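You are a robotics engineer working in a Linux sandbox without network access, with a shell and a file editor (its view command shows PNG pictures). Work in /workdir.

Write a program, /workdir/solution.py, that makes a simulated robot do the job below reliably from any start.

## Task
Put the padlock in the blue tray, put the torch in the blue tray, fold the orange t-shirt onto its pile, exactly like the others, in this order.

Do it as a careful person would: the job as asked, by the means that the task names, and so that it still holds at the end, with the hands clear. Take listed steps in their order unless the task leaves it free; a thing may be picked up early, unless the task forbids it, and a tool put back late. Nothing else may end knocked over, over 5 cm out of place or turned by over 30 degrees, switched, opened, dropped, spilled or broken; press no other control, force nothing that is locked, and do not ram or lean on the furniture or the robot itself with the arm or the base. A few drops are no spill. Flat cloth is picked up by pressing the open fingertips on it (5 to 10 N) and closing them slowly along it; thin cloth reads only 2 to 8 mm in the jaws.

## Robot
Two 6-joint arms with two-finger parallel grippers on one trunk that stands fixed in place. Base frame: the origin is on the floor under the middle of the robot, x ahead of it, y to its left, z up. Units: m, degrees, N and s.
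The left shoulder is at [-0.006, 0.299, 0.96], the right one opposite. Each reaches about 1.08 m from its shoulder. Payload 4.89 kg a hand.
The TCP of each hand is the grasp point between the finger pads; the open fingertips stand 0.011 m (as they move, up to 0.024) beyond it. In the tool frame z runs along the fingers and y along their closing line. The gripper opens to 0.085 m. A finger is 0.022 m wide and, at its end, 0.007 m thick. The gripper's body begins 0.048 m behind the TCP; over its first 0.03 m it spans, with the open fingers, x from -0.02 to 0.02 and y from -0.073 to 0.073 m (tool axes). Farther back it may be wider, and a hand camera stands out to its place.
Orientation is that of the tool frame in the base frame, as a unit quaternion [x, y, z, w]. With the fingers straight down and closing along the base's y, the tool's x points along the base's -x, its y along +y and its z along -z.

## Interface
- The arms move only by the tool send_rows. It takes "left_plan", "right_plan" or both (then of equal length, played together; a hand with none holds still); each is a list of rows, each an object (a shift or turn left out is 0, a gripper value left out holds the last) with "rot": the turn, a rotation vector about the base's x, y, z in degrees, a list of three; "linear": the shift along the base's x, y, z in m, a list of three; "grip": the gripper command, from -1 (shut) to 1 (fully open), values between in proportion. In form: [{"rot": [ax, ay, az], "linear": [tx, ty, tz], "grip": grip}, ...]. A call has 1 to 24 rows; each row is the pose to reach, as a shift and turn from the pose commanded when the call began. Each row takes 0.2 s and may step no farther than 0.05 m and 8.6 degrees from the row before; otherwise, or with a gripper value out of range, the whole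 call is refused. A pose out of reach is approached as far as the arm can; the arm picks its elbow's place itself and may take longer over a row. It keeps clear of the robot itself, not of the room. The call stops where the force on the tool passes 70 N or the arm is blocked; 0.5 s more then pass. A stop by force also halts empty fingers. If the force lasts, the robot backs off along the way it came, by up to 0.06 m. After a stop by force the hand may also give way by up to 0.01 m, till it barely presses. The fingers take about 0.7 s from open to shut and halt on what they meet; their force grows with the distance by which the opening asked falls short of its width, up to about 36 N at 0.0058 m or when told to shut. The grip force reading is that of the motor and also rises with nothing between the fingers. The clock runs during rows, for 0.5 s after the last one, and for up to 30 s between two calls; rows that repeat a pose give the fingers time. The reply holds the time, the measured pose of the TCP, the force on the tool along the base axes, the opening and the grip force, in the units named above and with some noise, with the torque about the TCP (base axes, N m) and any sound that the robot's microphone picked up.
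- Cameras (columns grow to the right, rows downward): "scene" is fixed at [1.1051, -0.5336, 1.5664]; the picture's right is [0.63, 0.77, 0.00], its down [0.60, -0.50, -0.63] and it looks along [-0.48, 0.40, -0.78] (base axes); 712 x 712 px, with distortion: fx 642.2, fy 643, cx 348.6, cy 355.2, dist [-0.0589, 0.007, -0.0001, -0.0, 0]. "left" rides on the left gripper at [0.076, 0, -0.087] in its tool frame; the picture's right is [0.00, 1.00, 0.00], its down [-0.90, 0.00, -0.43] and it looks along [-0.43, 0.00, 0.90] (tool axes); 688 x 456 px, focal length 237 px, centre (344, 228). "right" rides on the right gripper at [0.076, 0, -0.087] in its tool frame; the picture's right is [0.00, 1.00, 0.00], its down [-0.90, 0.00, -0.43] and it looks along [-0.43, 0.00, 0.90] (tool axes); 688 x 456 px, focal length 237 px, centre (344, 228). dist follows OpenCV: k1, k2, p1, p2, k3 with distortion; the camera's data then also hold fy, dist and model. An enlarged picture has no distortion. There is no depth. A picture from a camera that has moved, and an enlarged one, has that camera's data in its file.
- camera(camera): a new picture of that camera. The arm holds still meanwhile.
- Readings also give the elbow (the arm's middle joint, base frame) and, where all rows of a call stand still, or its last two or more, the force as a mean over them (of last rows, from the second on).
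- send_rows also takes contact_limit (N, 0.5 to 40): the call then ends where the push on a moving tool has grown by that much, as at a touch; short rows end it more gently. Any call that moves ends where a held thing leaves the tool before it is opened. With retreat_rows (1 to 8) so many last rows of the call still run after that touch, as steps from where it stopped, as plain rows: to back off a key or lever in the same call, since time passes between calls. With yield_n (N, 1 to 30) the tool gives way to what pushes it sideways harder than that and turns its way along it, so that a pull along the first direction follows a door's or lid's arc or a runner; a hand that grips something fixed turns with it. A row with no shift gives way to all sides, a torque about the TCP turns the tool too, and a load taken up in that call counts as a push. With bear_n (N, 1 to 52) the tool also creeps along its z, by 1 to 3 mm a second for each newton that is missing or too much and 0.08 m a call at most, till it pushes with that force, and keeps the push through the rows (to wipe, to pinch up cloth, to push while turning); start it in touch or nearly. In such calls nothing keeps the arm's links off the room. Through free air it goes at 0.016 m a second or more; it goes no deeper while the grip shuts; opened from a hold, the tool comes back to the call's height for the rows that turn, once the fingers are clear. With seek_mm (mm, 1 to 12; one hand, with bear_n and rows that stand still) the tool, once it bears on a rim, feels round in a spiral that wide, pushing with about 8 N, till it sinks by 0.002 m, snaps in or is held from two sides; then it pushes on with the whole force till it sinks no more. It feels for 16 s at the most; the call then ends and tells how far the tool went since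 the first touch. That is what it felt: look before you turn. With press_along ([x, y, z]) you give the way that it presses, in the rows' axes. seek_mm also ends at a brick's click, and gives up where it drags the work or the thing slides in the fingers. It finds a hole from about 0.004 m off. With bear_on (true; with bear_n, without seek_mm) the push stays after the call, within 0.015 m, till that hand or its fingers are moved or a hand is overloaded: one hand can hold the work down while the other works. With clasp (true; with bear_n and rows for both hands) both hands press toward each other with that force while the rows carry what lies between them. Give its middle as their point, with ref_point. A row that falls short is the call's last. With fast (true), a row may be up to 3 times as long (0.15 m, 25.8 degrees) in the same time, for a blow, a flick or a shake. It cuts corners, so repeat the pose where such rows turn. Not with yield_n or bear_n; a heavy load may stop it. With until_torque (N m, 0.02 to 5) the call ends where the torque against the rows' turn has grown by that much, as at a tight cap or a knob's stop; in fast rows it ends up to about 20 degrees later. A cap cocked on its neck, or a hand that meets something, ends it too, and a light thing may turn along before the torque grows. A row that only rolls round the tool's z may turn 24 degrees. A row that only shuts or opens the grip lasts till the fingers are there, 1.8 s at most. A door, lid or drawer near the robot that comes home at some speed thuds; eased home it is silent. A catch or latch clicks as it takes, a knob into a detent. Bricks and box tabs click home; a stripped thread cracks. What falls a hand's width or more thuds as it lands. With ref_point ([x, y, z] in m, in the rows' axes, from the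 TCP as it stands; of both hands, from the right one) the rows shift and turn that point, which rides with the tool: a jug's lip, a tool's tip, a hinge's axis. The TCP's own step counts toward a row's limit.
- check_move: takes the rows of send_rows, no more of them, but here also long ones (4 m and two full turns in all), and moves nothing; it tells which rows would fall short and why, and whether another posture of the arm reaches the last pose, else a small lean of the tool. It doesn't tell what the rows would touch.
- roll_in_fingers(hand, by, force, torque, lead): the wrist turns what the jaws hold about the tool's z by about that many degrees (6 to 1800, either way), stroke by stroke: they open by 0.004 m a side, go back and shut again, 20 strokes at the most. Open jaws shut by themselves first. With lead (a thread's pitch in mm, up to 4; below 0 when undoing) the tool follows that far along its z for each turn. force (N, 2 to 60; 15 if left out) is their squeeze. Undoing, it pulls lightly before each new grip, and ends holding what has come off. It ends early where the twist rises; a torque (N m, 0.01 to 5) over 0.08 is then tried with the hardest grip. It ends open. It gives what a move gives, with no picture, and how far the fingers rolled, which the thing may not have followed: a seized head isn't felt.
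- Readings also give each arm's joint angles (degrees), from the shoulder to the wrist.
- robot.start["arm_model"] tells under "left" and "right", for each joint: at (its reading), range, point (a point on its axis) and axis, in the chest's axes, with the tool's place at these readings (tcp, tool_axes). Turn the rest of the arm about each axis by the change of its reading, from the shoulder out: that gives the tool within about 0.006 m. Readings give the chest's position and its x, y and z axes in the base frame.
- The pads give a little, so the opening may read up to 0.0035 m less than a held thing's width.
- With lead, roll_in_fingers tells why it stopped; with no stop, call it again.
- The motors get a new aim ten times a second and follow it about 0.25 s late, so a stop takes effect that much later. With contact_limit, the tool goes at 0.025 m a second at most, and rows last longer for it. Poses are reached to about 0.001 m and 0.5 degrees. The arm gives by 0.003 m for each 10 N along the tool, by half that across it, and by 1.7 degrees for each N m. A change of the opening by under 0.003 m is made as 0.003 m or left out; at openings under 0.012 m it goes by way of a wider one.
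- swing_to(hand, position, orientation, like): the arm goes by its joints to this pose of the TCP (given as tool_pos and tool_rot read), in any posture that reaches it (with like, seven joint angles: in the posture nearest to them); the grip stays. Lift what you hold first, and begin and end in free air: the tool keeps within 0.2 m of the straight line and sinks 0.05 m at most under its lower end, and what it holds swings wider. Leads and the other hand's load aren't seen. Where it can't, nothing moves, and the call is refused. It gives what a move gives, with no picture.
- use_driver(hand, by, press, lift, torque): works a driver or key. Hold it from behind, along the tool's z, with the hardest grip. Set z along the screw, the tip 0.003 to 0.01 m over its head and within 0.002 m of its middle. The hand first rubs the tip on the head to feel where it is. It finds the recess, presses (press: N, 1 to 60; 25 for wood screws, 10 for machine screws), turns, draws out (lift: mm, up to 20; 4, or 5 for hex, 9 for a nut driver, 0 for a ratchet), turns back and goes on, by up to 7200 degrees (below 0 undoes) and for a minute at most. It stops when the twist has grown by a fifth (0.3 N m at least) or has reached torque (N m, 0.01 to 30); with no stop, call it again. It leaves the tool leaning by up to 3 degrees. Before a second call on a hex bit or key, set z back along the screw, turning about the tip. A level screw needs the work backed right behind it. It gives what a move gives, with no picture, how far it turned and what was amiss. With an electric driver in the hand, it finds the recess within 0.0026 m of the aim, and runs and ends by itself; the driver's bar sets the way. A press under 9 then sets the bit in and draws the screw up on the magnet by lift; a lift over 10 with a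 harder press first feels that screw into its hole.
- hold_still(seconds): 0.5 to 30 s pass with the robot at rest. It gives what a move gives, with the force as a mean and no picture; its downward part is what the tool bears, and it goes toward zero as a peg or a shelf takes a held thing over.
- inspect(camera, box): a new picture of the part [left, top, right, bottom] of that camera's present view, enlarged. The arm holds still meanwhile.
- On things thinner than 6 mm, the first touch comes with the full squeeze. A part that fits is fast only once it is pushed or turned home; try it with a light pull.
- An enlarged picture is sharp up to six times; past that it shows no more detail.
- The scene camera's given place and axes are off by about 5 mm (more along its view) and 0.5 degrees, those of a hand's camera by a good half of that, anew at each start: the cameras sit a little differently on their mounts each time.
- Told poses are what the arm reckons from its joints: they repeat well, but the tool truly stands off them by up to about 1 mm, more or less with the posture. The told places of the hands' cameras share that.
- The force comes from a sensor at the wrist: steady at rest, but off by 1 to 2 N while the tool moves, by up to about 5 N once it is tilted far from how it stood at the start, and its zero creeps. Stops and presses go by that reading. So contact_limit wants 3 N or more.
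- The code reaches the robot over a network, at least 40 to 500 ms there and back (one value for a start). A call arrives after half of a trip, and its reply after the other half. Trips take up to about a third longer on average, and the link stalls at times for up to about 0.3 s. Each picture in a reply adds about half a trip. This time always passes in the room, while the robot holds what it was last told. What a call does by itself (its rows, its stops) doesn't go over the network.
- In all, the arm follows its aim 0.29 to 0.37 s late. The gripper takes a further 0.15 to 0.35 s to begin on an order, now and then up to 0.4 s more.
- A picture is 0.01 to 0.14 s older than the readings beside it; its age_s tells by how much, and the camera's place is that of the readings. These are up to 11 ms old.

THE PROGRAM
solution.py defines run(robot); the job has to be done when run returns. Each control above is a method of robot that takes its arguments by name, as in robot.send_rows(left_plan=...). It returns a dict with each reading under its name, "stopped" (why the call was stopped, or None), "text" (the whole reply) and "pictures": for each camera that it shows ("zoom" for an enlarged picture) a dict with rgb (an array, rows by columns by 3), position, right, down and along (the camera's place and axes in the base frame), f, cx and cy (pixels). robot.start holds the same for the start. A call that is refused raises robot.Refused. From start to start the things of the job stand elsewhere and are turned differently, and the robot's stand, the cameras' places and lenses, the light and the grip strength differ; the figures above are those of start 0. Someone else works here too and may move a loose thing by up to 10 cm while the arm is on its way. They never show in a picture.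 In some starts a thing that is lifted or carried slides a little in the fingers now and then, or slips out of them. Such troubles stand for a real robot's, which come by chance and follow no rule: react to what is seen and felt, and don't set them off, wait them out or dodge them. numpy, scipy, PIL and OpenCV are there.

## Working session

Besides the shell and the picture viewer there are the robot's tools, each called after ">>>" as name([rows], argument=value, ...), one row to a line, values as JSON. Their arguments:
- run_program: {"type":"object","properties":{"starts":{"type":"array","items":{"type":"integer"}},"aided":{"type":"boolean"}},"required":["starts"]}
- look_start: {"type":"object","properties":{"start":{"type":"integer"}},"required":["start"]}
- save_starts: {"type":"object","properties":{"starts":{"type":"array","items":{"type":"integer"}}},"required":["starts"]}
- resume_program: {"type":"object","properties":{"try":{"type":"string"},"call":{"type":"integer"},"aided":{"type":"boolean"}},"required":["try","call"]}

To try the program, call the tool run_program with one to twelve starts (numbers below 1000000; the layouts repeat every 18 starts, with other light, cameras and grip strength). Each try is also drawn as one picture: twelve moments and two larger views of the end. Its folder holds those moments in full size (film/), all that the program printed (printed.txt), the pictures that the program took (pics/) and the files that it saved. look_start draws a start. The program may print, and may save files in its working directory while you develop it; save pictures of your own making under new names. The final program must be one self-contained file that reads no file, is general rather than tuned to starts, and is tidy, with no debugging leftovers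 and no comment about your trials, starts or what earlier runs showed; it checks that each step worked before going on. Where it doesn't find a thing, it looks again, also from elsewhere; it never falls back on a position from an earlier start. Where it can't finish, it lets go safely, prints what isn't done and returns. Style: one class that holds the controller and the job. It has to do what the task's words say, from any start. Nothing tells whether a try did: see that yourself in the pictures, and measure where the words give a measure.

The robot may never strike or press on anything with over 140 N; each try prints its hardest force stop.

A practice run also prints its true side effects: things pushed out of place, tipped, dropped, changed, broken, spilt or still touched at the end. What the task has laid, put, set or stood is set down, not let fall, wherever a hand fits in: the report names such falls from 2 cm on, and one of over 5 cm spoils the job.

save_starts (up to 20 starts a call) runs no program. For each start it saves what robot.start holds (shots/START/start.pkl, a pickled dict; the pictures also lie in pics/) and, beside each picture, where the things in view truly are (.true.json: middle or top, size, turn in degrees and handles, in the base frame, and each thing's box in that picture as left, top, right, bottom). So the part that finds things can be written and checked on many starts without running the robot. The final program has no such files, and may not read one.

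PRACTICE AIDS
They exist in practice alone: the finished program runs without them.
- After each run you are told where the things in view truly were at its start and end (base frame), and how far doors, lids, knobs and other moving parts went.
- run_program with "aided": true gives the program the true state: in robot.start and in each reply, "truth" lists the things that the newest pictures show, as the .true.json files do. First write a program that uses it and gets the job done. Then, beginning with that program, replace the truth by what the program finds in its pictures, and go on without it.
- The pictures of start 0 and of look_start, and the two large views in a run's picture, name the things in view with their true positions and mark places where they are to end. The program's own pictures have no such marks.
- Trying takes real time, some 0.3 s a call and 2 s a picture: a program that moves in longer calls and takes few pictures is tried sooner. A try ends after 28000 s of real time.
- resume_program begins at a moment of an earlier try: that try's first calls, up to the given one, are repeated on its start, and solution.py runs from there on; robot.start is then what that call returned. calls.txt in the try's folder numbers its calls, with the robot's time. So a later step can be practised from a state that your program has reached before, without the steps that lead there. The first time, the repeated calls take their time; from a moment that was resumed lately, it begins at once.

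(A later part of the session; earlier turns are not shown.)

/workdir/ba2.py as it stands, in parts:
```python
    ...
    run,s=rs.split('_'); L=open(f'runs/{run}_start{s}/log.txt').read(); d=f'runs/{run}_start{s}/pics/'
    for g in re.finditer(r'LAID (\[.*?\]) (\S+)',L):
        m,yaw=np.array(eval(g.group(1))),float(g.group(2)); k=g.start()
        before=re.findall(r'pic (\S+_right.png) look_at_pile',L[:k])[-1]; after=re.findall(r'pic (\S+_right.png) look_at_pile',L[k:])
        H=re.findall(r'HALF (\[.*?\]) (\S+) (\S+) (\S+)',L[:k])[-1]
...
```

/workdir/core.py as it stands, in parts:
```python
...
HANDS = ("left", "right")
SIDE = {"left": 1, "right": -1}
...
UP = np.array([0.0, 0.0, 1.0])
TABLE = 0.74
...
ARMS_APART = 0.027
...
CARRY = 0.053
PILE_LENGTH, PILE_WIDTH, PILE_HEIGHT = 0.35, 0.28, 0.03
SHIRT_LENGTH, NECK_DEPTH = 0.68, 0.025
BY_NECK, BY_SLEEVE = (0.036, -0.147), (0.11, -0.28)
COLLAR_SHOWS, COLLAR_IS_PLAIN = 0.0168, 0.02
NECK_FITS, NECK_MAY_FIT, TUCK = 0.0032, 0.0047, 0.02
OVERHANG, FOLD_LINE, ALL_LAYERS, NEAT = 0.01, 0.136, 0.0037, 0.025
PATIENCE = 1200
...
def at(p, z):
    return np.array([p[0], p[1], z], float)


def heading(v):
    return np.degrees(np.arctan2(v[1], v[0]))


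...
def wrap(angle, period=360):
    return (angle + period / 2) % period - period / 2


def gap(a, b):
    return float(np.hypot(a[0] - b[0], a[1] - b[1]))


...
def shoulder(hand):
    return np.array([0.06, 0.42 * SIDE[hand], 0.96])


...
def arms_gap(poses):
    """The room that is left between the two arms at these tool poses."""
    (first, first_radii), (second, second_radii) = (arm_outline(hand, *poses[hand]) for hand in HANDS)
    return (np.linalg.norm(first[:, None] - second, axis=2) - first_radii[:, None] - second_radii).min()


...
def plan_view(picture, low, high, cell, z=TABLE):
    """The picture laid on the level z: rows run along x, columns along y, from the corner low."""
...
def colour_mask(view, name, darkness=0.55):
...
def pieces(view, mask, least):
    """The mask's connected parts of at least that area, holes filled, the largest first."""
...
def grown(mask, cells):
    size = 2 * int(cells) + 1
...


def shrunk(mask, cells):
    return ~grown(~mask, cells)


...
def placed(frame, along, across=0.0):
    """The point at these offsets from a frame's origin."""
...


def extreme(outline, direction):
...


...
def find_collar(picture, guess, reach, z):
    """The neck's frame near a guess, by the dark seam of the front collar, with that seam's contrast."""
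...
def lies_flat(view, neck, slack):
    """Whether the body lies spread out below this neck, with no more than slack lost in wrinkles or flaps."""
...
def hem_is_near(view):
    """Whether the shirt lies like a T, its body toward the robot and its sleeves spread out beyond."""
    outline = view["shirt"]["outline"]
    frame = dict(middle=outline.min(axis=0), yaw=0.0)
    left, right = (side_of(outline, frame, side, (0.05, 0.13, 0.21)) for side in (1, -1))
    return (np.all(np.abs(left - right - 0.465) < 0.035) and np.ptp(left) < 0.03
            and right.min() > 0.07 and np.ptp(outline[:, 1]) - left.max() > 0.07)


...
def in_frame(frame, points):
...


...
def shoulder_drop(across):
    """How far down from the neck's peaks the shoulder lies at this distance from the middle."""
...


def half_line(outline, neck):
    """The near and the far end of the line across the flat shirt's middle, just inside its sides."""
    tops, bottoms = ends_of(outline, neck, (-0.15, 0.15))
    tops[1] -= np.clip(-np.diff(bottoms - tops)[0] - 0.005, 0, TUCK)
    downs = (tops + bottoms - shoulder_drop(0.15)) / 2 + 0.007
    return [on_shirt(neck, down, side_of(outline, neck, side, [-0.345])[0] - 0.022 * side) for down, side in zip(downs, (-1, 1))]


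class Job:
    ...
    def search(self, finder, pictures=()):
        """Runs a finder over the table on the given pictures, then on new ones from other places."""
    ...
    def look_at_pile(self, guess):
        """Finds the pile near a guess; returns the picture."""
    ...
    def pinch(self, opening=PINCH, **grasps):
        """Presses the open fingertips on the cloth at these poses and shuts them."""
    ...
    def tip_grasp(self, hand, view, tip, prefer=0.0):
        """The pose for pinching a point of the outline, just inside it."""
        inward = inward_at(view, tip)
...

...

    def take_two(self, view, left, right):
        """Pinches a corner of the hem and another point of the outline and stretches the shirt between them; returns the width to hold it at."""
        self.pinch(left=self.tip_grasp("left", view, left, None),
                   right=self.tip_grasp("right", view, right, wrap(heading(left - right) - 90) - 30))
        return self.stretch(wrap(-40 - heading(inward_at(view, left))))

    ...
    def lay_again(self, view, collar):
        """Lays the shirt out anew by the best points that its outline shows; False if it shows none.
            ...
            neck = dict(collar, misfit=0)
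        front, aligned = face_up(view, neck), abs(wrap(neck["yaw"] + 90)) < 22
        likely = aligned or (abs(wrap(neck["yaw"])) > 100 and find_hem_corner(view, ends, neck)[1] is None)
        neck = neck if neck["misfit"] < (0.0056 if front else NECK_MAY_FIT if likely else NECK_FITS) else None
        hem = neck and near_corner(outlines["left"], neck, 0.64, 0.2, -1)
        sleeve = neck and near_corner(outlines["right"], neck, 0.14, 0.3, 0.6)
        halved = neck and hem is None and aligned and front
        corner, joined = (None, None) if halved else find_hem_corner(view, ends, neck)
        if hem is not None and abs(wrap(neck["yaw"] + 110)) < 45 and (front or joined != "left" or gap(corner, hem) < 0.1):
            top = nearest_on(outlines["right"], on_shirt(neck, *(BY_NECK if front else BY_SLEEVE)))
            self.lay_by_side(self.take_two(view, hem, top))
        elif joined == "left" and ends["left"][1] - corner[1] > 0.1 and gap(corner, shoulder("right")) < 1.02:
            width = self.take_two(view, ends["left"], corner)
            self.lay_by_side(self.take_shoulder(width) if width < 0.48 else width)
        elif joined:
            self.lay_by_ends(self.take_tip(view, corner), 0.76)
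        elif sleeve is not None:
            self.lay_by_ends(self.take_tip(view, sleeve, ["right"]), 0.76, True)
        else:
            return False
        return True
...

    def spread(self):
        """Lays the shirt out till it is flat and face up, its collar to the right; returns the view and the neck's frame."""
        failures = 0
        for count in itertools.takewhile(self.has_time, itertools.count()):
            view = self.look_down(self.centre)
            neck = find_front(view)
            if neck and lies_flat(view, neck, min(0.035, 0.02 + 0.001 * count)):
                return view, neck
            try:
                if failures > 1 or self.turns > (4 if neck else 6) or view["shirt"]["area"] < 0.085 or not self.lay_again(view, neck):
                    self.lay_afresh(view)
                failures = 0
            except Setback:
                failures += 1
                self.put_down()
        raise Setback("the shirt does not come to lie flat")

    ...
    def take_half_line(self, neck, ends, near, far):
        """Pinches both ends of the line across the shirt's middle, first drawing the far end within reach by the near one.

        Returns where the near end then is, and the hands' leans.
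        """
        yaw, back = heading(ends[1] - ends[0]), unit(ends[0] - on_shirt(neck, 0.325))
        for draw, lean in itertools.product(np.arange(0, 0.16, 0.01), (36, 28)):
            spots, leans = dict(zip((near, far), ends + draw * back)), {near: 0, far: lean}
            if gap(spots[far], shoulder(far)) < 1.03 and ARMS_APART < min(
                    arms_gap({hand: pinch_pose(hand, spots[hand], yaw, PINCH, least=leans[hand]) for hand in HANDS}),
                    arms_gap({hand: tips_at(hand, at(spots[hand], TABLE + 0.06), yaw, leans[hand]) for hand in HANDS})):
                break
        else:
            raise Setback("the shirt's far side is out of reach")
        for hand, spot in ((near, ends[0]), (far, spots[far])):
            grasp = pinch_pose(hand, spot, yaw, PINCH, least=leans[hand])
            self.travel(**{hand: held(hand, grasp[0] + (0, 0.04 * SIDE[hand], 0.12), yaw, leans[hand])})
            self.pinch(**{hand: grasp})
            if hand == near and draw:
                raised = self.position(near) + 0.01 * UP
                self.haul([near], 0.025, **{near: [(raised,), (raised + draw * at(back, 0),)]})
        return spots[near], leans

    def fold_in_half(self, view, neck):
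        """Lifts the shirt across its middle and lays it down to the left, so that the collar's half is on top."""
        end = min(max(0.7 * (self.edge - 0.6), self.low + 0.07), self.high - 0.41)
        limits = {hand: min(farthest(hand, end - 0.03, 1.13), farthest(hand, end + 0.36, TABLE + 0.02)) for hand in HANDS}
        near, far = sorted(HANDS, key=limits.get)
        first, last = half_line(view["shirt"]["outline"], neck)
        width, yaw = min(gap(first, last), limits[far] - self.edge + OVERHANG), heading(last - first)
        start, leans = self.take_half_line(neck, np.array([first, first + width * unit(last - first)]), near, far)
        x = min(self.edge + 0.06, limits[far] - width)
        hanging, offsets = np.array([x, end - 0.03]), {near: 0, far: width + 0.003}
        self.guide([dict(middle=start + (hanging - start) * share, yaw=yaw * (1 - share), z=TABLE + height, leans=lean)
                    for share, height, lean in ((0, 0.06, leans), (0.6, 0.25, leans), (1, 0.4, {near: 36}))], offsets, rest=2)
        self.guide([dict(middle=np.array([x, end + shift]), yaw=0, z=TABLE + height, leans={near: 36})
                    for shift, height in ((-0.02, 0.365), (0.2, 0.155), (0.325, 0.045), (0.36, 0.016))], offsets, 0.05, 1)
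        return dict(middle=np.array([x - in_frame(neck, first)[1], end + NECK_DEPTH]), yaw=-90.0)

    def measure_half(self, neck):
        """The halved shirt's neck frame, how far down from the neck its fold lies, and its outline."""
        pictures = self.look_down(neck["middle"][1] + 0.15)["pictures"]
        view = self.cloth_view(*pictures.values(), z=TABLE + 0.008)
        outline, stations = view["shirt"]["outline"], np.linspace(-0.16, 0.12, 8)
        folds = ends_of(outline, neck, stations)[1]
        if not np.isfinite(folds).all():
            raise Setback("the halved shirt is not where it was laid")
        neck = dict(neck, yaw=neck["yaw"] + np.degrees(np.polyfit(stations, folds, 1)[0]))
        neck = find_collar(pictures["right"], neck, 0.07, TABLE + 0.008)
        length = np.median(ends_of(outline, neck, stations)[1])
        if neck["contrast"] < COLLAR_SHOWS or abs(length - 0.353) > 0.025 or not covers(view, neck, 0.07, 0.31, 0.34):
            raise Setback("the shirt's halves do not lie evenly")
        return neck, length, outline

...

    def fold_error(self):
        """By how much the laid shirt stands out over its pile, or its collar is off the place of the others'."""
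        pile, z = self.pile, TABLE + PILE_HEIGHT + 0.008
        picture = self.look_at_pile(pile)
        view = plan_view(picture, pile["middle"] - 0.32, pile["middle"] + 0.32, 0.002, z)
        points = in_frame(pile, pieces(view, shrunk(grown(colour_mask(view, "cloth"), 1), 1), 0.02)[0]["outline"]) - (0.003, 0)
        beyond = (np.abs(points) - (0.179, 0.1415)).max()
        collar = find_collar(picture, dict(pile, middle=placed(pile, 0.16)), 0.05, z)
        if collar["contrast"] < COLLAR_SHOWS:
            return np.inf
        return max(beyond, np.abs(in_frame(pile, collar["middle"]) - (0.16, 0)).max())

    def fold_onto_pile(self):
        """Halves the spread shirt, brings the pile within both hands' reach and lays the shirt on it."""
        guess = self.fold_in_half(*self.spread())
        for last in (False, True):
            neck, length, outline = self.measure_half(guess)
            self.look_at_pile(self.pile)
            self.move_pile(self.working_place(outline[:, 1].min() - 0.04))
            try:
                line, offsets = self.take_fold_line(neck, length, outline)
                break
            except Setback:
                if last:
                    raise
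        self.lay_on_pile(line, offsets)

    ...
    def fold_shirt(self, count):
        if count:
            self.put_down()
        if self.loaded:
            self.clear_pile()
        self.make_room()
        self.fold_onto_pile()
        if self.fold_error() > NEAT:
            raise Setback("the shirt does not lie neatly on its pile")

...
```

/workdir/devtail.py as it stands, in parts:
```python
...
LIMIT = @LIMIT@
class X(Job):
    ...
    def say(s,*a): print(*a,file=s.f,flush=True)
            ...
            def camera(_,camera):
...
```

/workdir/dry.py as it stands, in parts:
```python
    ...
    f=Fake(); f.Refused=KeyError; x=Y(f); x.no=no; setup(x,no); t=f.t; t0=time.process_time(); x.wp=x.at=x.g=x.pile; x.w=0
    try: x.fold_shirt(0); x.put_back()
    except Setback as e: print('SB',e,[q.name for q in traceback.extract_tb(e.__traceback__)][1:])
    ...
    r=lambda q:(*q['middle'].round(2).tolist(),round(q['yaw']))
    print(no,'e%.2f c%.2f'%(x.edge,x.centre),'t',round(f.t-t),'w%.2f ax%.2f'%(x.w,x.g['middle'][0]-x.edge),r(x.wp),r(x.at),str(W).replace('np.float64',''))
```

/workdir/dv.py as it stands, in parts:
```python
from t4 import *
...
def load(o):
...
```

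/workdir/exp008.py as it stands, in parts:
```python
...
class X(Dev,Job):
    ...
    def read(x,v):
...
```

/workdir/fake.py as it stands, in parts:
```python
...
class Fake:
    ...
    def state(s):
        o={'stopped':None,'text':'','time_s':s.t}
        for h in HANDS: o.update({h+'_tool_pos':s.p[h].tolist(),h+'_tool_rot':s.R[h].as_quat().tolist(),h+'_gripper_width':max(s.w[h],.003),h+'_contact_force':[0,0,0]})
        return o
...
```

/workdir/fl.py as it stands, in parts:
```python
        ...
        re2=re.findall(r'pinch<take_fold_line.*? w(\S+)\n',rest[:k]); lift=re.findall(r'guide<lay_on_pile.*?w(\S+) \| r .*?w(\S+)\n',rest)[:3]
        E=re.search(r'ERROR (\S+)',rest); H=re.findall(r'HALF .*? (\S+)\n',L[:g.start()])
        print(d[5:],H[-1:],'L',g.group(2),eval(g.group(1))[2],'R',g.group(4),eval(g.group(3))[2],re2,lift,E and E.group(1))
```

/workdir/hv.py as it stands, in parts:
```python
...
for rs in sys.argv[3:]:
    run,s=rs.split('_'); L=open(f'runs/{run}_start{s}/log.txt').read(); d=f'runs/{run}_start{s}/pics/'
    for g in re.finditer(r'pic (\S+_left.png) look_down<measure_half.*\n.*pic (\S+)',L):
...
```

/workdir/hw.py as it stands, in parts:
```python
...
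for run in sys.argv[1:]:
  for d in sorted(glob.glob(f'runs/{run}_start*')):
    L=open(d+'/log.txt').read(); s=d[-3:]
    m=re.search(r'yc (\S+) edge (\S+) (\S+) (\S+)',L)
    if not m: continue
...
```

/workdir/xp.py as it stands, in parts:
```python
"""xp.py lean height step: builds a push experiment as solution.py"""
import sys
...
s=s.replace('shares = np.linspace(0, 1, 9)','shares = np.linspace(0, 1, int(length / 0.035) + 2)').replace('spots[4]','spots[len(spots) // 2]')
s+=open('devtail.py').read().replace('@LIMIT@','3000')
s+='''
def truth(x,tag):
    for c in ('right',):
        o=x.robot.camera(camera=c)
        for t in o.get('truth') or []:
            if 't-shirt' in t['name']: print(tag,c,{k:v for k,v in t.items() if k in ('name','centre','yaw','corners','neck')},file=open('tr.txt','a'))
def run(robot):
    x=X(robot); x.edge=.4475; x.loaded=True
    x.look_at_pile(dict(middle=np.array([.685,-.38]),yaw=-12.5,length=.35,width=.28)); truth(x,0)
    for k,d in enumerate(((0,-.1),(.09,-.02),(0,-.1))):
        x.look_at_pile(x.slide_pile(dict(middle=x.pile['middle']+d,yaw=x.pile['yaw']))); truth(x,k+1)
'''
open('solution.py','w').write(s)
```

View /workdir/view/g.png

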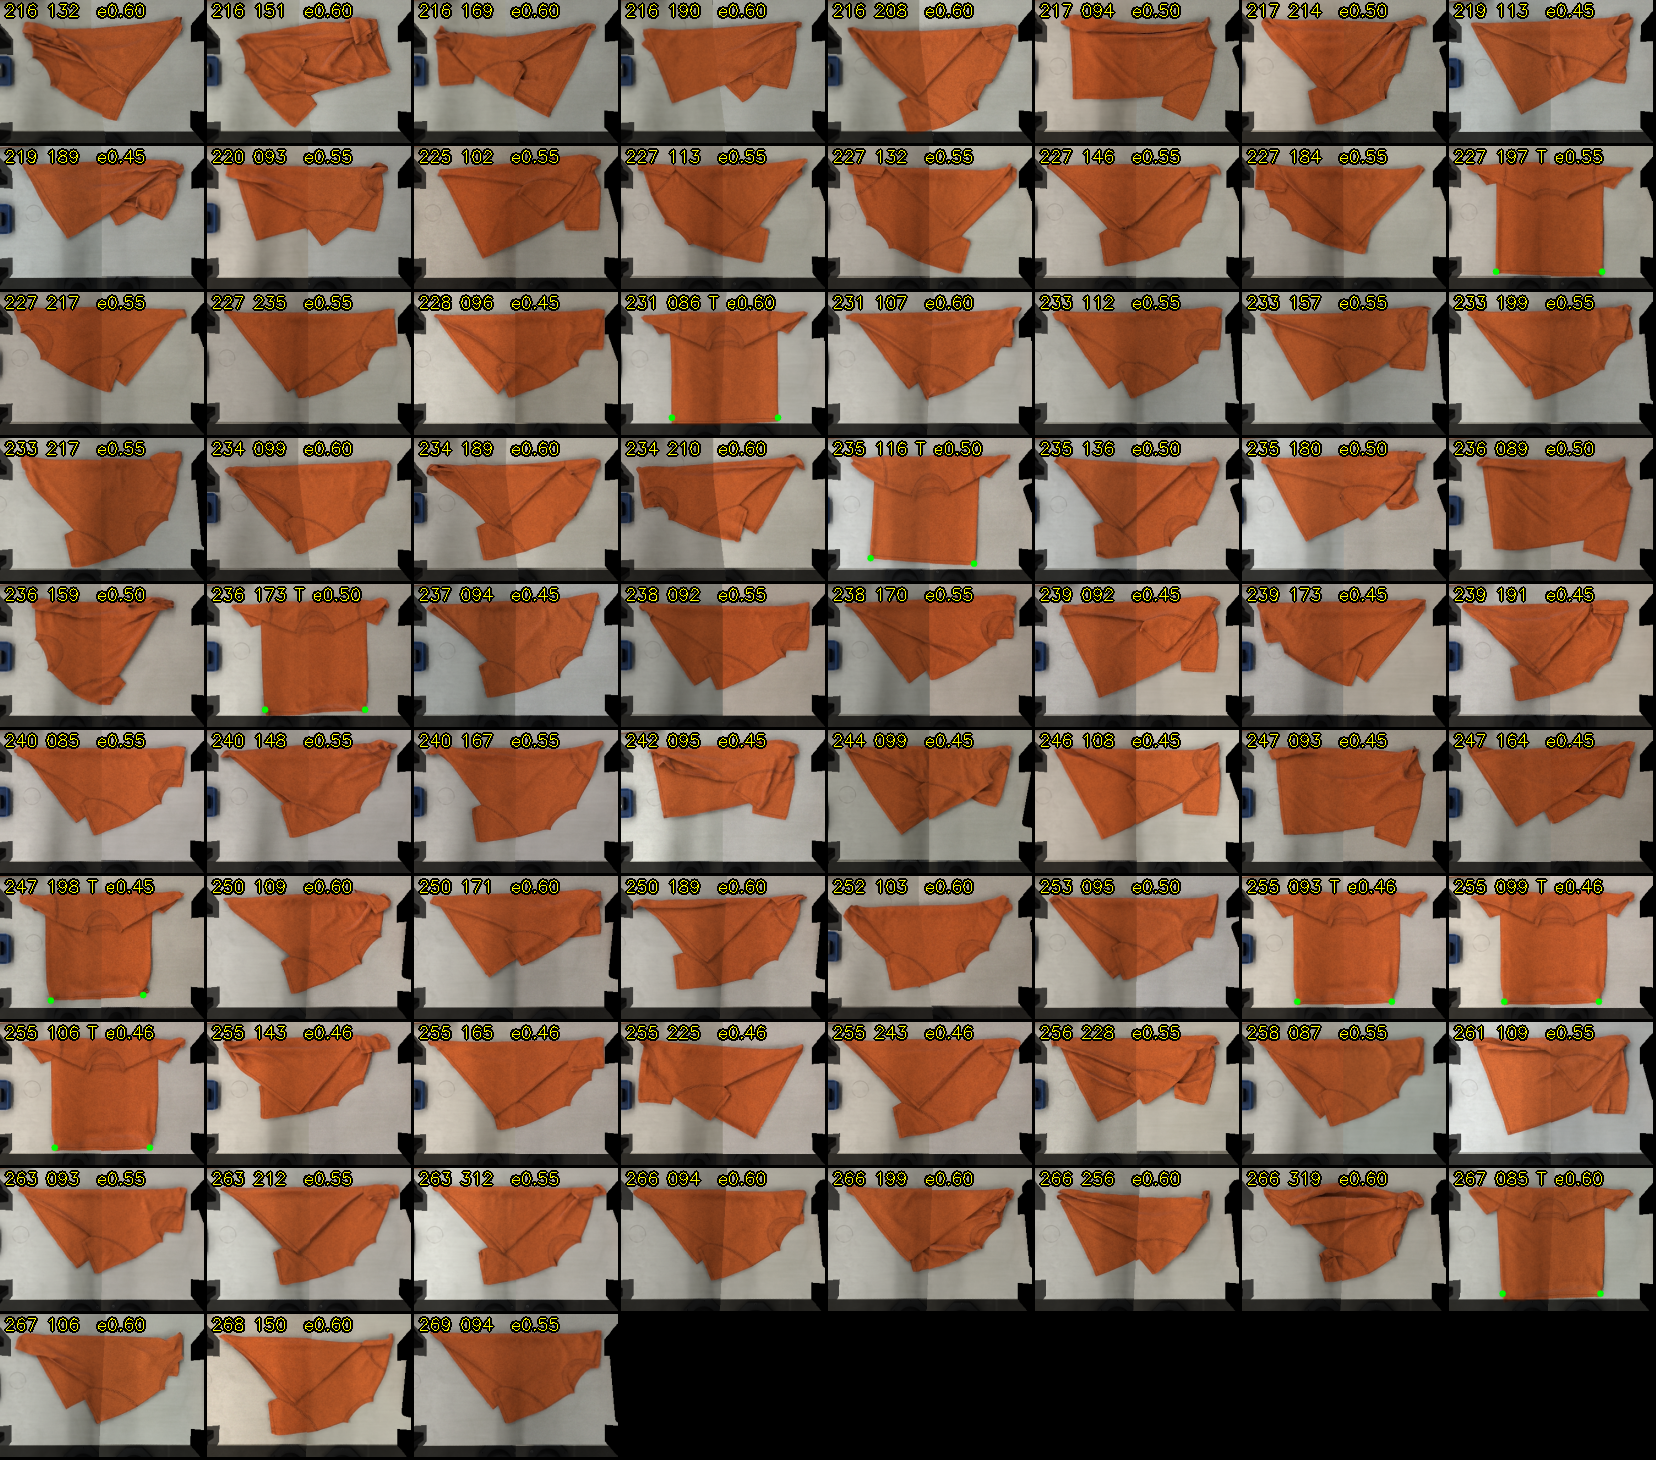

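```bash
cd /workdir; python3 - <<'E'
s=open('core.py').read()
def rep(a,b):
    global s
    assert s.count(a)==1,(s.count(a),a)
    s=s.replace(a,b)
rep('''    def take_two(self, view, left, right):
        """Pinches a corner of the hem and another point of the outline and stretches the shirt between them; returns the width to hold it at."""
        self.pinch(left=self.tip_grasp("left", view, left, None),
                   right=self.tip_grasp("right", view, right, wrap(heading(left - right) - 90) - 30))
''','''    def two_grasps(self, view, left, right):
        return dict(left=self.tip_grasp("left", view, left, None),
                    right=self.tip_grasp("right", view, right, wrap(heading(left - right) - 90) - 30))

    def take_two(self, view, left, right):
        """Pinches a hem corner and another point of the outline and stretches the shirt; returns the width to hold it at."""
        self.pinch(**self.two_grasps(view, left, right))
''')
rep('''        if hem is not None and abs(wrap(neck["yaw"] + 110)) < 45 and''','''        if hem_is_near(view):
            self.lay_by_side(self.take_shoulder(self.take_two(view, *(extreme(outlines[hand], (-2, SIDE[hand])) for hand in HANDS))))
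        elif hem is not None and abs(wrap(neck["yaw"] + 110)) < 45 and''')
rep('''        elif joined == "left" and ends["left"][1] - corner[1] > 0.1 and gap(corner, shoulder("right")) < 1.02:
''','''        elif (joined == "left" and ends["left"][1] - corner[1] > 0.1 and gap(corner, shoulder("right")) < 1.02
              and arms_gap(self.two_grasps(view, ends["left"], corner)) > ARMS_APART):
''')
rep('''    return (np.all(np.abs(left - right - 0.465) < 0.035) and np.ptp(left) < 0.03
            and right.min() > 0.07 and np.ptp(outline[:, 1]) - left.max() > 0.07)''','''    return (np.all(np.abs(left - right - 0.465) < 0.035) and np.ptp(left) < 0.03
            and min(right.min(), np.ptp(outline[:, 1]) - left.max()) > 0.07)''')
open('core.py','w').write(s)
E
cat > tg.py <<'E'
from dv import *
import core
core.ARMS_APART=-1
class Dec(Job):
    def take_two(s,v,left,right):
        g=s.two_grasps(v,left,right); s.gap=min(arms_gap(g),arms_gap({h:(p+.05*UP,r) for h,(p,r) in g.items()})); s.pts=(left.round(2),right.round(2)); s.act='two'; return .4
    def take_shoulder(s,w): s.act='HEM'; return .6
    def lay_by_side(s,w): pass
    def take_tip(s,v,tip,hands=None): return 'left'
    def lay_by_ends(s,*a): s.act='ends'
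for o in D:
    if o['kind']=='put_down': continue
    try: x,v=load(o)
    except Setback: continue
    x.__class__=Dec; x.gap=9; x.turns=0; x.act='fresh'
    try: x.lay_again(v,None)
    except Setback as e: print(o['s'],o['n'],'SB',e); continue
    if x.gap<.06:
        L=open(f"runs/{o['run']}_start{o['s']}/log.txt").read(); k=L.index('pic '+o['n']+'_left'); nx=L[k:].split('\n')[2:4]
        print(o['s'],o['n'],x.act,round(x.gap,3),x.pts,'take_two' in nx[0],'MEET' if 'other arm' in nx[1] else '')
E
python3 tg.py 2>&1 | tail -40
```

```text
216 190 HEM 0.015 (array([1.04, 0.11]), array([ 0.73, -0.02])) False 
220 093 HEM 0.019 (array([1.07, 0.26]), array([0.72, 0.13])) True 
266 256 HEM -0.033 (array([1.09, 0.43]), array([0.71, 0.26])) True MEET
267 106 HEM 0.033 (array([1.09, 0.46]), array([0.77, 0.24])) True 
268 115 HEM 0.036 (array([1.09, 0.42]), array([0.78, 0.29])) True 
```

```bash
cd /workdir; cat > fe.py <<'E'
"""fe.py runs: how far the laid shirt stands out at collar end, fold end, left, right; collar offsets"""
from fin import *
import re
def edges(p,pile,z):
    view=plan_view(p,pile['middle']-.32,pile['middle']+.32,.002,z)
    q=in_frame(pile,pieces(view,shrunk(grown(colour_mask(view,'cloth'),1),1),.02)[0]['outline'])
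    return np.array([q[:,0].max(),-q[:,0].min(),q[:,1].max(),-q[:,1].min()])
for run in sys.argv[1:]:
  for d in sorted(glob.glob(f'runs/{run}_start*')):
    L=open(d+'/log.txt').read()
    for g in re.finditer(r'LAID (\[.*?\]) (\S+)',L):
        pile=dict(middle=np.array(eval(g.group(1))),yaw=float(g.group(2))); k=g.start()
        before=lp(d+'/pics/'+re.findall(r'pic (\S+_right.png) look_at_pile',L[:k])[-1]); after=lp(d+'/pics/'+re.findall(r'pic (\S+_right.png) look_at_pile',L[k:])[0])
        a,b=edges(before,pile,.771),edges(after,pile,.786); E=re.search(r'ERROR (\S+)',L[k:]); H=re.findall(r'HALF .*? (\S+)\n',L[:k])[-1]
        ca,cb=[in_frame(pile,find_collar(p,dict(pile,middle=placed(pile,.16)),.05,z)['middle']) for p,z in((before,.779),(after,.792))]
        r=lambda v:np.rint(np.array(v)*1e3).astype(int).tolist()
        print(d[5:],H,'pile',r(a),'out',r(b-a),'size',r([(b-a)[:2].sum(),(b-a)[2:].sum()]),'collar',r(ca),r(cb-ca),E and E.group(1))
E
python3 fe.py 015 020
```

```text
015_start237 0.3533 pile [180, 174, 141, 143] out [0, 9, 4, 1] size [9, 5] collar [171, 2] [-14, 0] 0.0165
015_start242 0.3466 pile [178, 173, 140, 140] out [7, -1, -5, 3] size [6, -2] collar [169, 5] [-10, -3] 0.0048
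015_start244 0.3496 pile [181, 174, 142, 142] out [11, -4, -2, 7] size [7, 5] collar [173, 4] [-7, -11] 0.0106
015_start246 0.3551 pile [181, 175, 141, 142] out [17, -2, -5, 12] size [15, 7] collar [170, 5] [9, -22] 0.0182
020_start252 0.3509 pile [178, 175, 146, 147] out [-5, 13, 12, -6] size [8, 6] collar [169, 8] [-14, -10] 0.0188
020_start253 0.3557 pile [179, 175, 140, 144] out [12, 7, 4, -4] size [19, 0] collar [171, 2] [-10, -7] 0.013
020_start255 0.3552 pile [180, 175, 140, 145] out [12, -5, 5, -5] size [7, -1] collar [172, 1] [-12, -3] 0.0136
020_start258 0.3554 pile [177, 174, 140, 143] out [4, 2, 10, -2] size [6, 8] collar [168, 3] [-5, 2] 0.0104
020_start261 0.3506 pile [178, 174, 140, 140] out [2, 16, 6, 0] size [18, 6] collar [170, 6] [-11, -11] 0.018
020_start263 0.3466 pile [180, 172, 142, 142] out [-2, 26, 6, 0] size [24, 6] collar [172, 4] [-15, -6] 0.026
020_start263 0.3497 pile [180, 172, 140, 144] out [-4, 28, -6, -2] size [24, -8] collar [173, 1] [-10, -10] 0.028
020_start263 0.3505 pile [180, 174, 140, 142] out [-4, 42, -6, -2] size [38, -8] collar [170, 3] [-13, 1] None
020_start265 0.3614 pile [179, 174, 141, 141] out [1, 16, 1, 0] size [17, 1] collar [170, 6] [-12, -5] 0.018
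020_start266 0.3652 pile [182, 172, 142, 138] out [26, -4, 0, 8] size [22, 8] collar [173, 7] [3, -12] 0.03
020_start267 0.375 pile [178, 174, 138, 142] out [6, 20, -2, 0] size [26, -2] collar [170, 3] [3, -14] 0.022
020_start268 0.3529 pile [176, 175, 140, 141] out [12, -6, 11, -2] size [6, 9] collar [168, 3] [-8, 1] 0.0121
020_start269 0.3505 pile [178, 172, 140, 142] out [4, 2, 6, -2] size [6, 4] collar [172, 3] [-12, -8] 0.0085
```

```bash
cd /workdir; python3 - <<'E'
s=open('core.py').read()
def rep(a,b):
    global s
    assert s.count(a)==1,(s.count(a),a)
    s=s.replace(a,b)
i=s.index('    def fold_error('); j=s.index('    def fold_onto_pile(')
s=s[:i]+'''    def fold_error(self):
        """By how much the laid shirt exceeds its pile at an edge or in size, or its collar is off the place of the others'."""
        pile, z = self.pile, TABLE + PILE_HEIGHT + 0.016
        picture = self.look_at_pile(pile)
        view = plan_view(picture, pile["middle"] - 0.32, pile["middle"] + 0.32, 0.002, z)
        points = in_frame(pile, pieces(view, shrunk(grown(colour_mask(view, "cloth"), 1), 1), 0.02)[0]["outline"])
        beyond = np.array([points.max(axis=0), -points.min(axis=0)]) - PILE_OUTLINE
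        collar = find_collar(picture, dict(pile, middle=placed(pile, 0.165)), 0.05, z + 0.006)
        if collar["contrast"] < COLLAR_SHOWS:
            return np.inf
        return max(beyond.max(), beyond.sum(axis=0).max() - 0.002, np.abs(in_frame(pile, collar["middle"]) - (0.165, 0)).max())

'''+s[j:]
rep('PILE_LENGTH, PILE_WIDTH, PILE_HEIGHT = 0.35, 0.28, 0.03\n','PILE_LENGTH, PILE_WIDTH, PILE_HEIGHT = 0.35, 0.28, 0.03\nPILE_OUTLINE = np.array([(0.179, 0.141), (0.174, 0.142)])\n')
rep('OVERHANG, FOLD_LINE, ALL_LAYERS, NEAT = 0.01, 0.136, 0.0037, 0.025','OVERHANG, FOLD_LINE, ALL_LAYERS = 0.01, 0.136, 0.0037\nNEAT, NEAT_ENOUGH = 0.02, 0.025')
rep('shoulder_drop(0.15)) / 2 + 0.007','shoulder_drop(0.15)) / 2 + 0.004')
rep('abs(length - 0.353) > 0.025','abs(length - 0.353) > 0.017')
rep('''        self.fold_onto_pile()
        if self.fold_error() > NEAT:''','''        self.fold_onto_pile(count % 3 == 2)
        if self.fold_error() > (NEAT if self.now["time_s"] < PATIENCE / 2 else NEAT_ENOUGH):''')
rep('''    def fold_onto_pile(self):
        """Halves the spread shirt, brings the pile within both hands' reach and lays the shirt on it."""
        guess = self.fold_in_half(*self.spread())''','''    def fold_onto_pile(self, anew):
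        """Halves the spread shirt, brings the pile within both hands' reach and lays the shirt on it."""
        guess = self.fold_in_half(*self.spread(anew))''')
rep('''    def spread(self):
        """Lays the shirt out till it is flat and face up, its collar to the right; returns the view and the neck's frame."""
        failures = 0''','''    def spread(self, anew):
        """Lays the shirt out till it is flat and face up, its collar to the right; returns the view and the neck's frame.

        With anew, it is laid again even if it lies so already.
        """
        failures, self.turns = 0, 0''')
rep('''            if neck and lies_flat(''','''            if neck and (count or not anew) and lies_flat(''')
open('core.py','w').write(s)
E
sed -i 's/x.fold_shirt(0)/x.fold_shirt(0)/' dry.py; timeout 500 python3 dry.py NT 0 3 4 14 16 2>&1 | cut -c1-400; grep -n "^yc\|^PILE" runs/020_start266/log.txt | head -2; sed -n 110,114p runs/020_start266/calls.txt
```

```text
SB the halved shirt is not where it was laid ['fold_shirt', 'fold_onto_pile', 'measure_half']
0 e0.60 c-0.26 t 114 w0.36 ax0.15 (0.84, -0.91, 10) (0.84, -0.91, 10) {}
SB the shirt's lower half does not come between the jaws ['fold_shirt', 'fold_onto_pile', 'take_fold_line']
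3 e0.45 c-0.01 t 180 w0.43 ax0.26 (0.66, -0.36, -10) (0.76, -0.61, -10) {}
SB the shirt's lower half does not come between the jaws ['fold_shirt', 'fold_onto_pile', 'take_fold_line']
4 e0.55 c-0.11 t 187 w0.39 ax0.19 (0.76, -0.34, -18) (0.88, -0.72, 20) {}
SB the shirt's lower half does not come between the jaws ['fold_shirt', 'fold_onto_pile', 'take_fold_line']
14 e0.60 c0.08 t 182 w0.39 ax0.19 (0.78, -0.25, 0) (0.95, -0.4, 5) {}
SB the shirt's lower half does not come between the jaws ['fold_shirt', 'fold_onto_pile', 'take_fold_line']
16 e0.60 c0.08 t 181 w0.39 ax0.19 (0.8, -0.27, -8) (0.92, -0.39, -5) {}
56:yc 0.08000000000000013 edge 0.6000000000000002 -0.3599999999999999 0.5569998931884765
57:PILE [0.9650000000000001, -0.5202835963256858] 7.0
110 239.3 s camera
111 239.8 s camera
112 242.7 s send_rows
113 245.8 s send_rows
114 248.7 s send_rows
```

```bash
cd /workdir; python3 - <<'E'
s=open('core.py').read()
def rep(a,b):
    global s
    assert s.count(a)==1,(s.count(a),a)
    s=s.replace(a,b)
rep('''        width, yaw = min(gap(first, last), limits[far] - self.edge + OVERHANG), heading(last - first)
''','''        across, yaw = in_frame(neck, first)[1], heading(last - first)
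        width = min(gap(first, last), limits[far] - (self.edge + NEAREST_AXIS + across))
''')
rep('''        x = min(self.edge + 0.06, limits[far] - width)
''','''        x = min(self.edge + 0.273 + across, limits[far] - width)
''')
rep('x - in_frame(neck, first)[1], end','x - across, end')
rep('OVERHANG, FOLD_LINE, ALL_LAYERS = 0.01, 0.136, 0.0037','NEAREST_AXIS, FOLD_LINE, ALL_LAYERS = 0.203, 0.136, 0.0037')
open('core.py','w').write(s)
E
sed -i 's/max(s.w\[h\],.003)/max(s.w[h],.005)/' fake.py; timeout 500 python3 dry.py NT 0 3 4 14 16 2>&1 | cut -c1-400; python3 hd.py | sed 's/np.float64//g' | cut -c1-220 | awk '/clear|SB/'; awk '$2>172 && $2<190' runs/020_start266/calls.txt; sed -n 92,96p runs/020_start266/log.txt | cut -c1-200
```

```text
SB the shirt's far side is out of reach ['fold_shirt', 'fold_onto_pile', 'fold_in_half', 'fold_in_half', 'take_half_line']
0 e0.60 c-0.26 t 95 w0.00 ax0.24 (0.84, -0.91, 10) (0.84, -0.91, 10) {}
3 e0.45 c-0.01 t 201 w0.43 ax0.26 (0.66, -0.36, -10) (0.66, -0.36, -10) {('lay_on_pile', 'clear'): ((0.026), [0.49, -0.37, 1.3], [0.76, -0.44, 1.31])}
4 e0.55 c-0.11 t 216 w0.37 ax0.20 (0.76, -0.34, -18) (0.76, -0.34, -18) {}
14 e0.60 c0.08 t 200 w0.38 ax0.20 (0.78, -0.25, 0) (0.78, -0.25, 0) {}
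16 e0.60 c0.08 t 199 w0.38 ax0.20 (0.8, -0.27, -8) (0.8, -0.27, -8) {}
0.6 -0.26 0.1 -88 [0.36, 0.01, {'left': 0, 'right': 36}, (0.203)] ('take_half_line', 'clear', (0.018), [0.69, -0.28, 0.78], [1.05, -0.27, 0.76]) []
0.6 0.08 0.11 -105 [0.392, 0.08, {'right': 0, 'left': 36}, (0.203)] ('take_half_line', 'clear', (0.028), [1.01, 0.05, 0.81], [0.63, 0.15, 0.77]) []
0.6 0.08 0.11 -105 [0.392, 0.08, {'right': 0, 'left': 36}, (0.203)] ('take_half_line', 'clear', (0.028), [1.01, 0.05, 0.81], [0.63, 0.15, 0.77]) []
84 173.0 s send_rows
85 177.6 s send_rows
86 181.1 s send_rows
87 181.3 s camera
88 181.7 s camera
89 183.9 s send_rows
90 187.3 s send_rows
91 188.6 s send_rows
[ 1521] t=177.6 haul<haul_pair<lay_by_side<lay_again n=16 | l [1.073, 0.357, 0.784] F[0.7, -0.3, -1.2] w3.6 | r [1.05, -0.2, 0.783] F[0.9, -1.4, -0.3] w3.6
[ 1570] t=181.1 let_go<look_down<spread<fold_onto_pile n=11 | l [0.851, 0.334, 1.124] F[-0.2, 0.2, -0.3] w85.1 | r [0.832, -0.179, 1.122] F[0.0, 0.1, 0.2] w85.1
   pic 112_left.png look_down<spread<fold_onto_pile<fold_shirt
   pic 113_right.png look_down<spread<fold_onto_pile<fold_shirt
[ 1576] t=183.9 fold_in_half<fold_onto_pile<fold_shirt n=6 | l [1.018, 0.094, 0.885] F[0.5, 0.8, -1.3] w85.1 | r [0.667, 0.078, 0.88] F[-0.4, 0.1, 0.2] w85.1
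```

```bash
cd /workdir; python3 - <<'E'
s=open('core.py').read()
def rep(a,b):
    global s
    assert s.count(a)==1,(s.count(a),a)
    s=s.replace(a,b)
rep('''        for draw, lean in itertools.product(np.arange(0, 0.16, 0.01), (36, 28)):
            spots, leans = dict(zip((near, far), ends + draw * back)), {near: 0, far: lean}
''','''        for draw, near_lean, far_lean in itertools.product(np.arange(0, 0.16, 0.01), (0, 12), (36, 28, 20, 12)):
            spots, leans = dict(zip((near, far), ends + draw * back)), {near: near_lean, far: far_lean}
''')
open('core.py','w').write(s)
E
timeout 500 python3 dry.py NT 0 2>&1 | cut -c1-400; python3 hd.py | sed 's/np.float64//g' | cut -c1-220 | awk 'NR<5 || /clear|SB/'
cat > xr.py <<'E'
"""xr.py run_start body: experiment that takes up the state of a logged try"""
import sys,re
run,s=sys.argv[1].split('_'); L=open(f'runs/{run}_start{s}/log.txt').read()
c,e,lo,hi=re.search(r'yc (\S+) edge (\S+) (\S+) (\S+)',L).groups(); m,y=re.search(r'PILE (\[.*?\]) (\S+)',L).groups()
open('solution.py','w').write(open('core.py').read()+open('devtail.py').read().replace('@LIMIT@','3000')+f'''
def truth(x,tag):
    o=x.robot.camera(camera='right')
    for t in o.get('truth') or []:
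        if 't-shirt' in t['name']: print(tag,{{k:v for k,v in t.items() if k not in ('box',)}})
def run(robot):
    x=X(robot); x.centre,x.edge,x.low,x.high={c},{e},{lo},{hi}; x.pile=dict(middle=np.array({m}),yaw={y},length=.35,width=.28)
    x.say('yc',x.centre,'edge',x.edge,x.low,x.high); x.say('PILE',x.pile['middle'].tolist(),x.pile['yaw'])
    try: {sys.argv[2]}
    except Exception: print(traceback.format_exc())
''')
E
python3 xr.py 020_266 "x.fold_onto_pile(False); x.fold_error(); truth(x,0)"; python3 -c "import solution"
```

```text
0 e0.60 c-0.26 t 214 w0.31 ax0.20 (0.79, -0.51, -50) (0.79, -0.51, -46) {}
0.6 -0.26 0.035 -92 [0.36, 0.0, {'left': 0, 'right': 36}, (0.203)]  []
0.6 -0.26 0.07 -100 [0.36, 0.0, {'left': 0, 'right': 36}, (0.203)]  []
0.6 -0.26 0.11 -105 [0.36, 0.0, {'left': 0, 'right': 36}, (0.203)]  []
0.6 -0.26 0.1 -88 [0.36, 0.01, {'left': 0, 'right': 36}, (0.203)] ('take_half_line', 'clear', (0.018), [0.69, -0.28, 0.78], [1.05, -0.27, 0.76]) []
0.6 0.08 0.11 -105 [0.392, 0.08, {'right': 0, 'left': 36}, (0.203)] ('take_half_line', 'clear', (0.028), [1.01, 0.05, 0.81], [0.63, 0.15, 0.77]) []
0.6 0.08 0.11 -105 [0.392, 0.08, {'right': 0, 'left': 36}, (0.203)] ('take_half_line', 'clear', (0.028), [1.01, 0.05, 0.81], [0.63, 0.15, 0.77]) []
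```

```bash
cd /workdir && ls runs | tail -20 && tail -30 solution.py && wc -l core.py
```

```text
015_start244
015_start246
015_start247
015_start250
016_start244
017_start244
018_start244
019_start244
020_start252
020_start253
020_start255
020_start256
020_start258
020_start261
020_start263
020_start265
020_start266
020_start267
020_start268
020_start269
            def camera(_,camera):
                o=cam(camera=camera); s.note(o); return o
        rb=s.robot; s.robot=R()
        try: p=super().picture(c)
        finally: s.robot=rb
        t=s.truth.get('orange t-shirt')
        last=sorted(f for f in os.listdir('pics') if f.endswith('.png'))[-1]
        s.say('   pic',last,s.where(),*([t.get('own_corners'),t.get('neck'),t.get('lies_open')] if t else []))
        return p
    def make_room(s):
        super().make_room(); s.say('yc',s.centre,'edge',s.edge,s.low,s.high); s.say('PILE',s.pile['middle'].tolist(),s.pile['yaw'])
    def measure_half(s,n):
        r=super().measure_half(n); s.say('HALF',r[0]['middle'].round(4).tolist(),round(r[0]['yaw'],1),round(r[0]['contrast'],4),round(r[1],4)); return r
    def fold_error(s):
        s.say('LAID',s.pile['middle'].tolist(),s.pile['yaw']); e=super().fold_error(); s.say('ERROR',round(e,4),s.pile['middle'].tolist(),s.pile['yaw']); s.picture('scene'); print('fold error',round(e,4)); return e
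def run(robot):
    x=X(robot)
    try: x.work(); print('ended at',x.now['time_s'])
    except TimeoutError: print('timeout')
    except Exception: x.say(traceback.format_exc()); print(traceback.format_exc())

def truth(x,tag):
    o=x.robot.camera(camera='right')
    for t in o.get('truth') or []:
        if 't-shirt' in t['name']: print(tag,{k:v for k,v in t.items() if k not in ('box',)})
def run(robot):
    x=X(robot); x.centre,x.edge,x.low,x.high=0.08000000000000013,0.6000000000000002,-0.3599999999999999,0.5569998931884765; x.pile=dict(middle=np.array([0.9650000000000001, -0.5202835963256858]),yaw=7.0,length=.35,width=.28)
    x.say('yc',x.centre,'edge',x.edge,x.low,x.high); x.say('PILE',x.pile['middle'].tolist(),x.pile['yaw'])
    try: x.fold_onto_pile(False); x.fold_error(); truth(x,0)
    except Exception: print(traceback.format_exc())
1499 core.py
```

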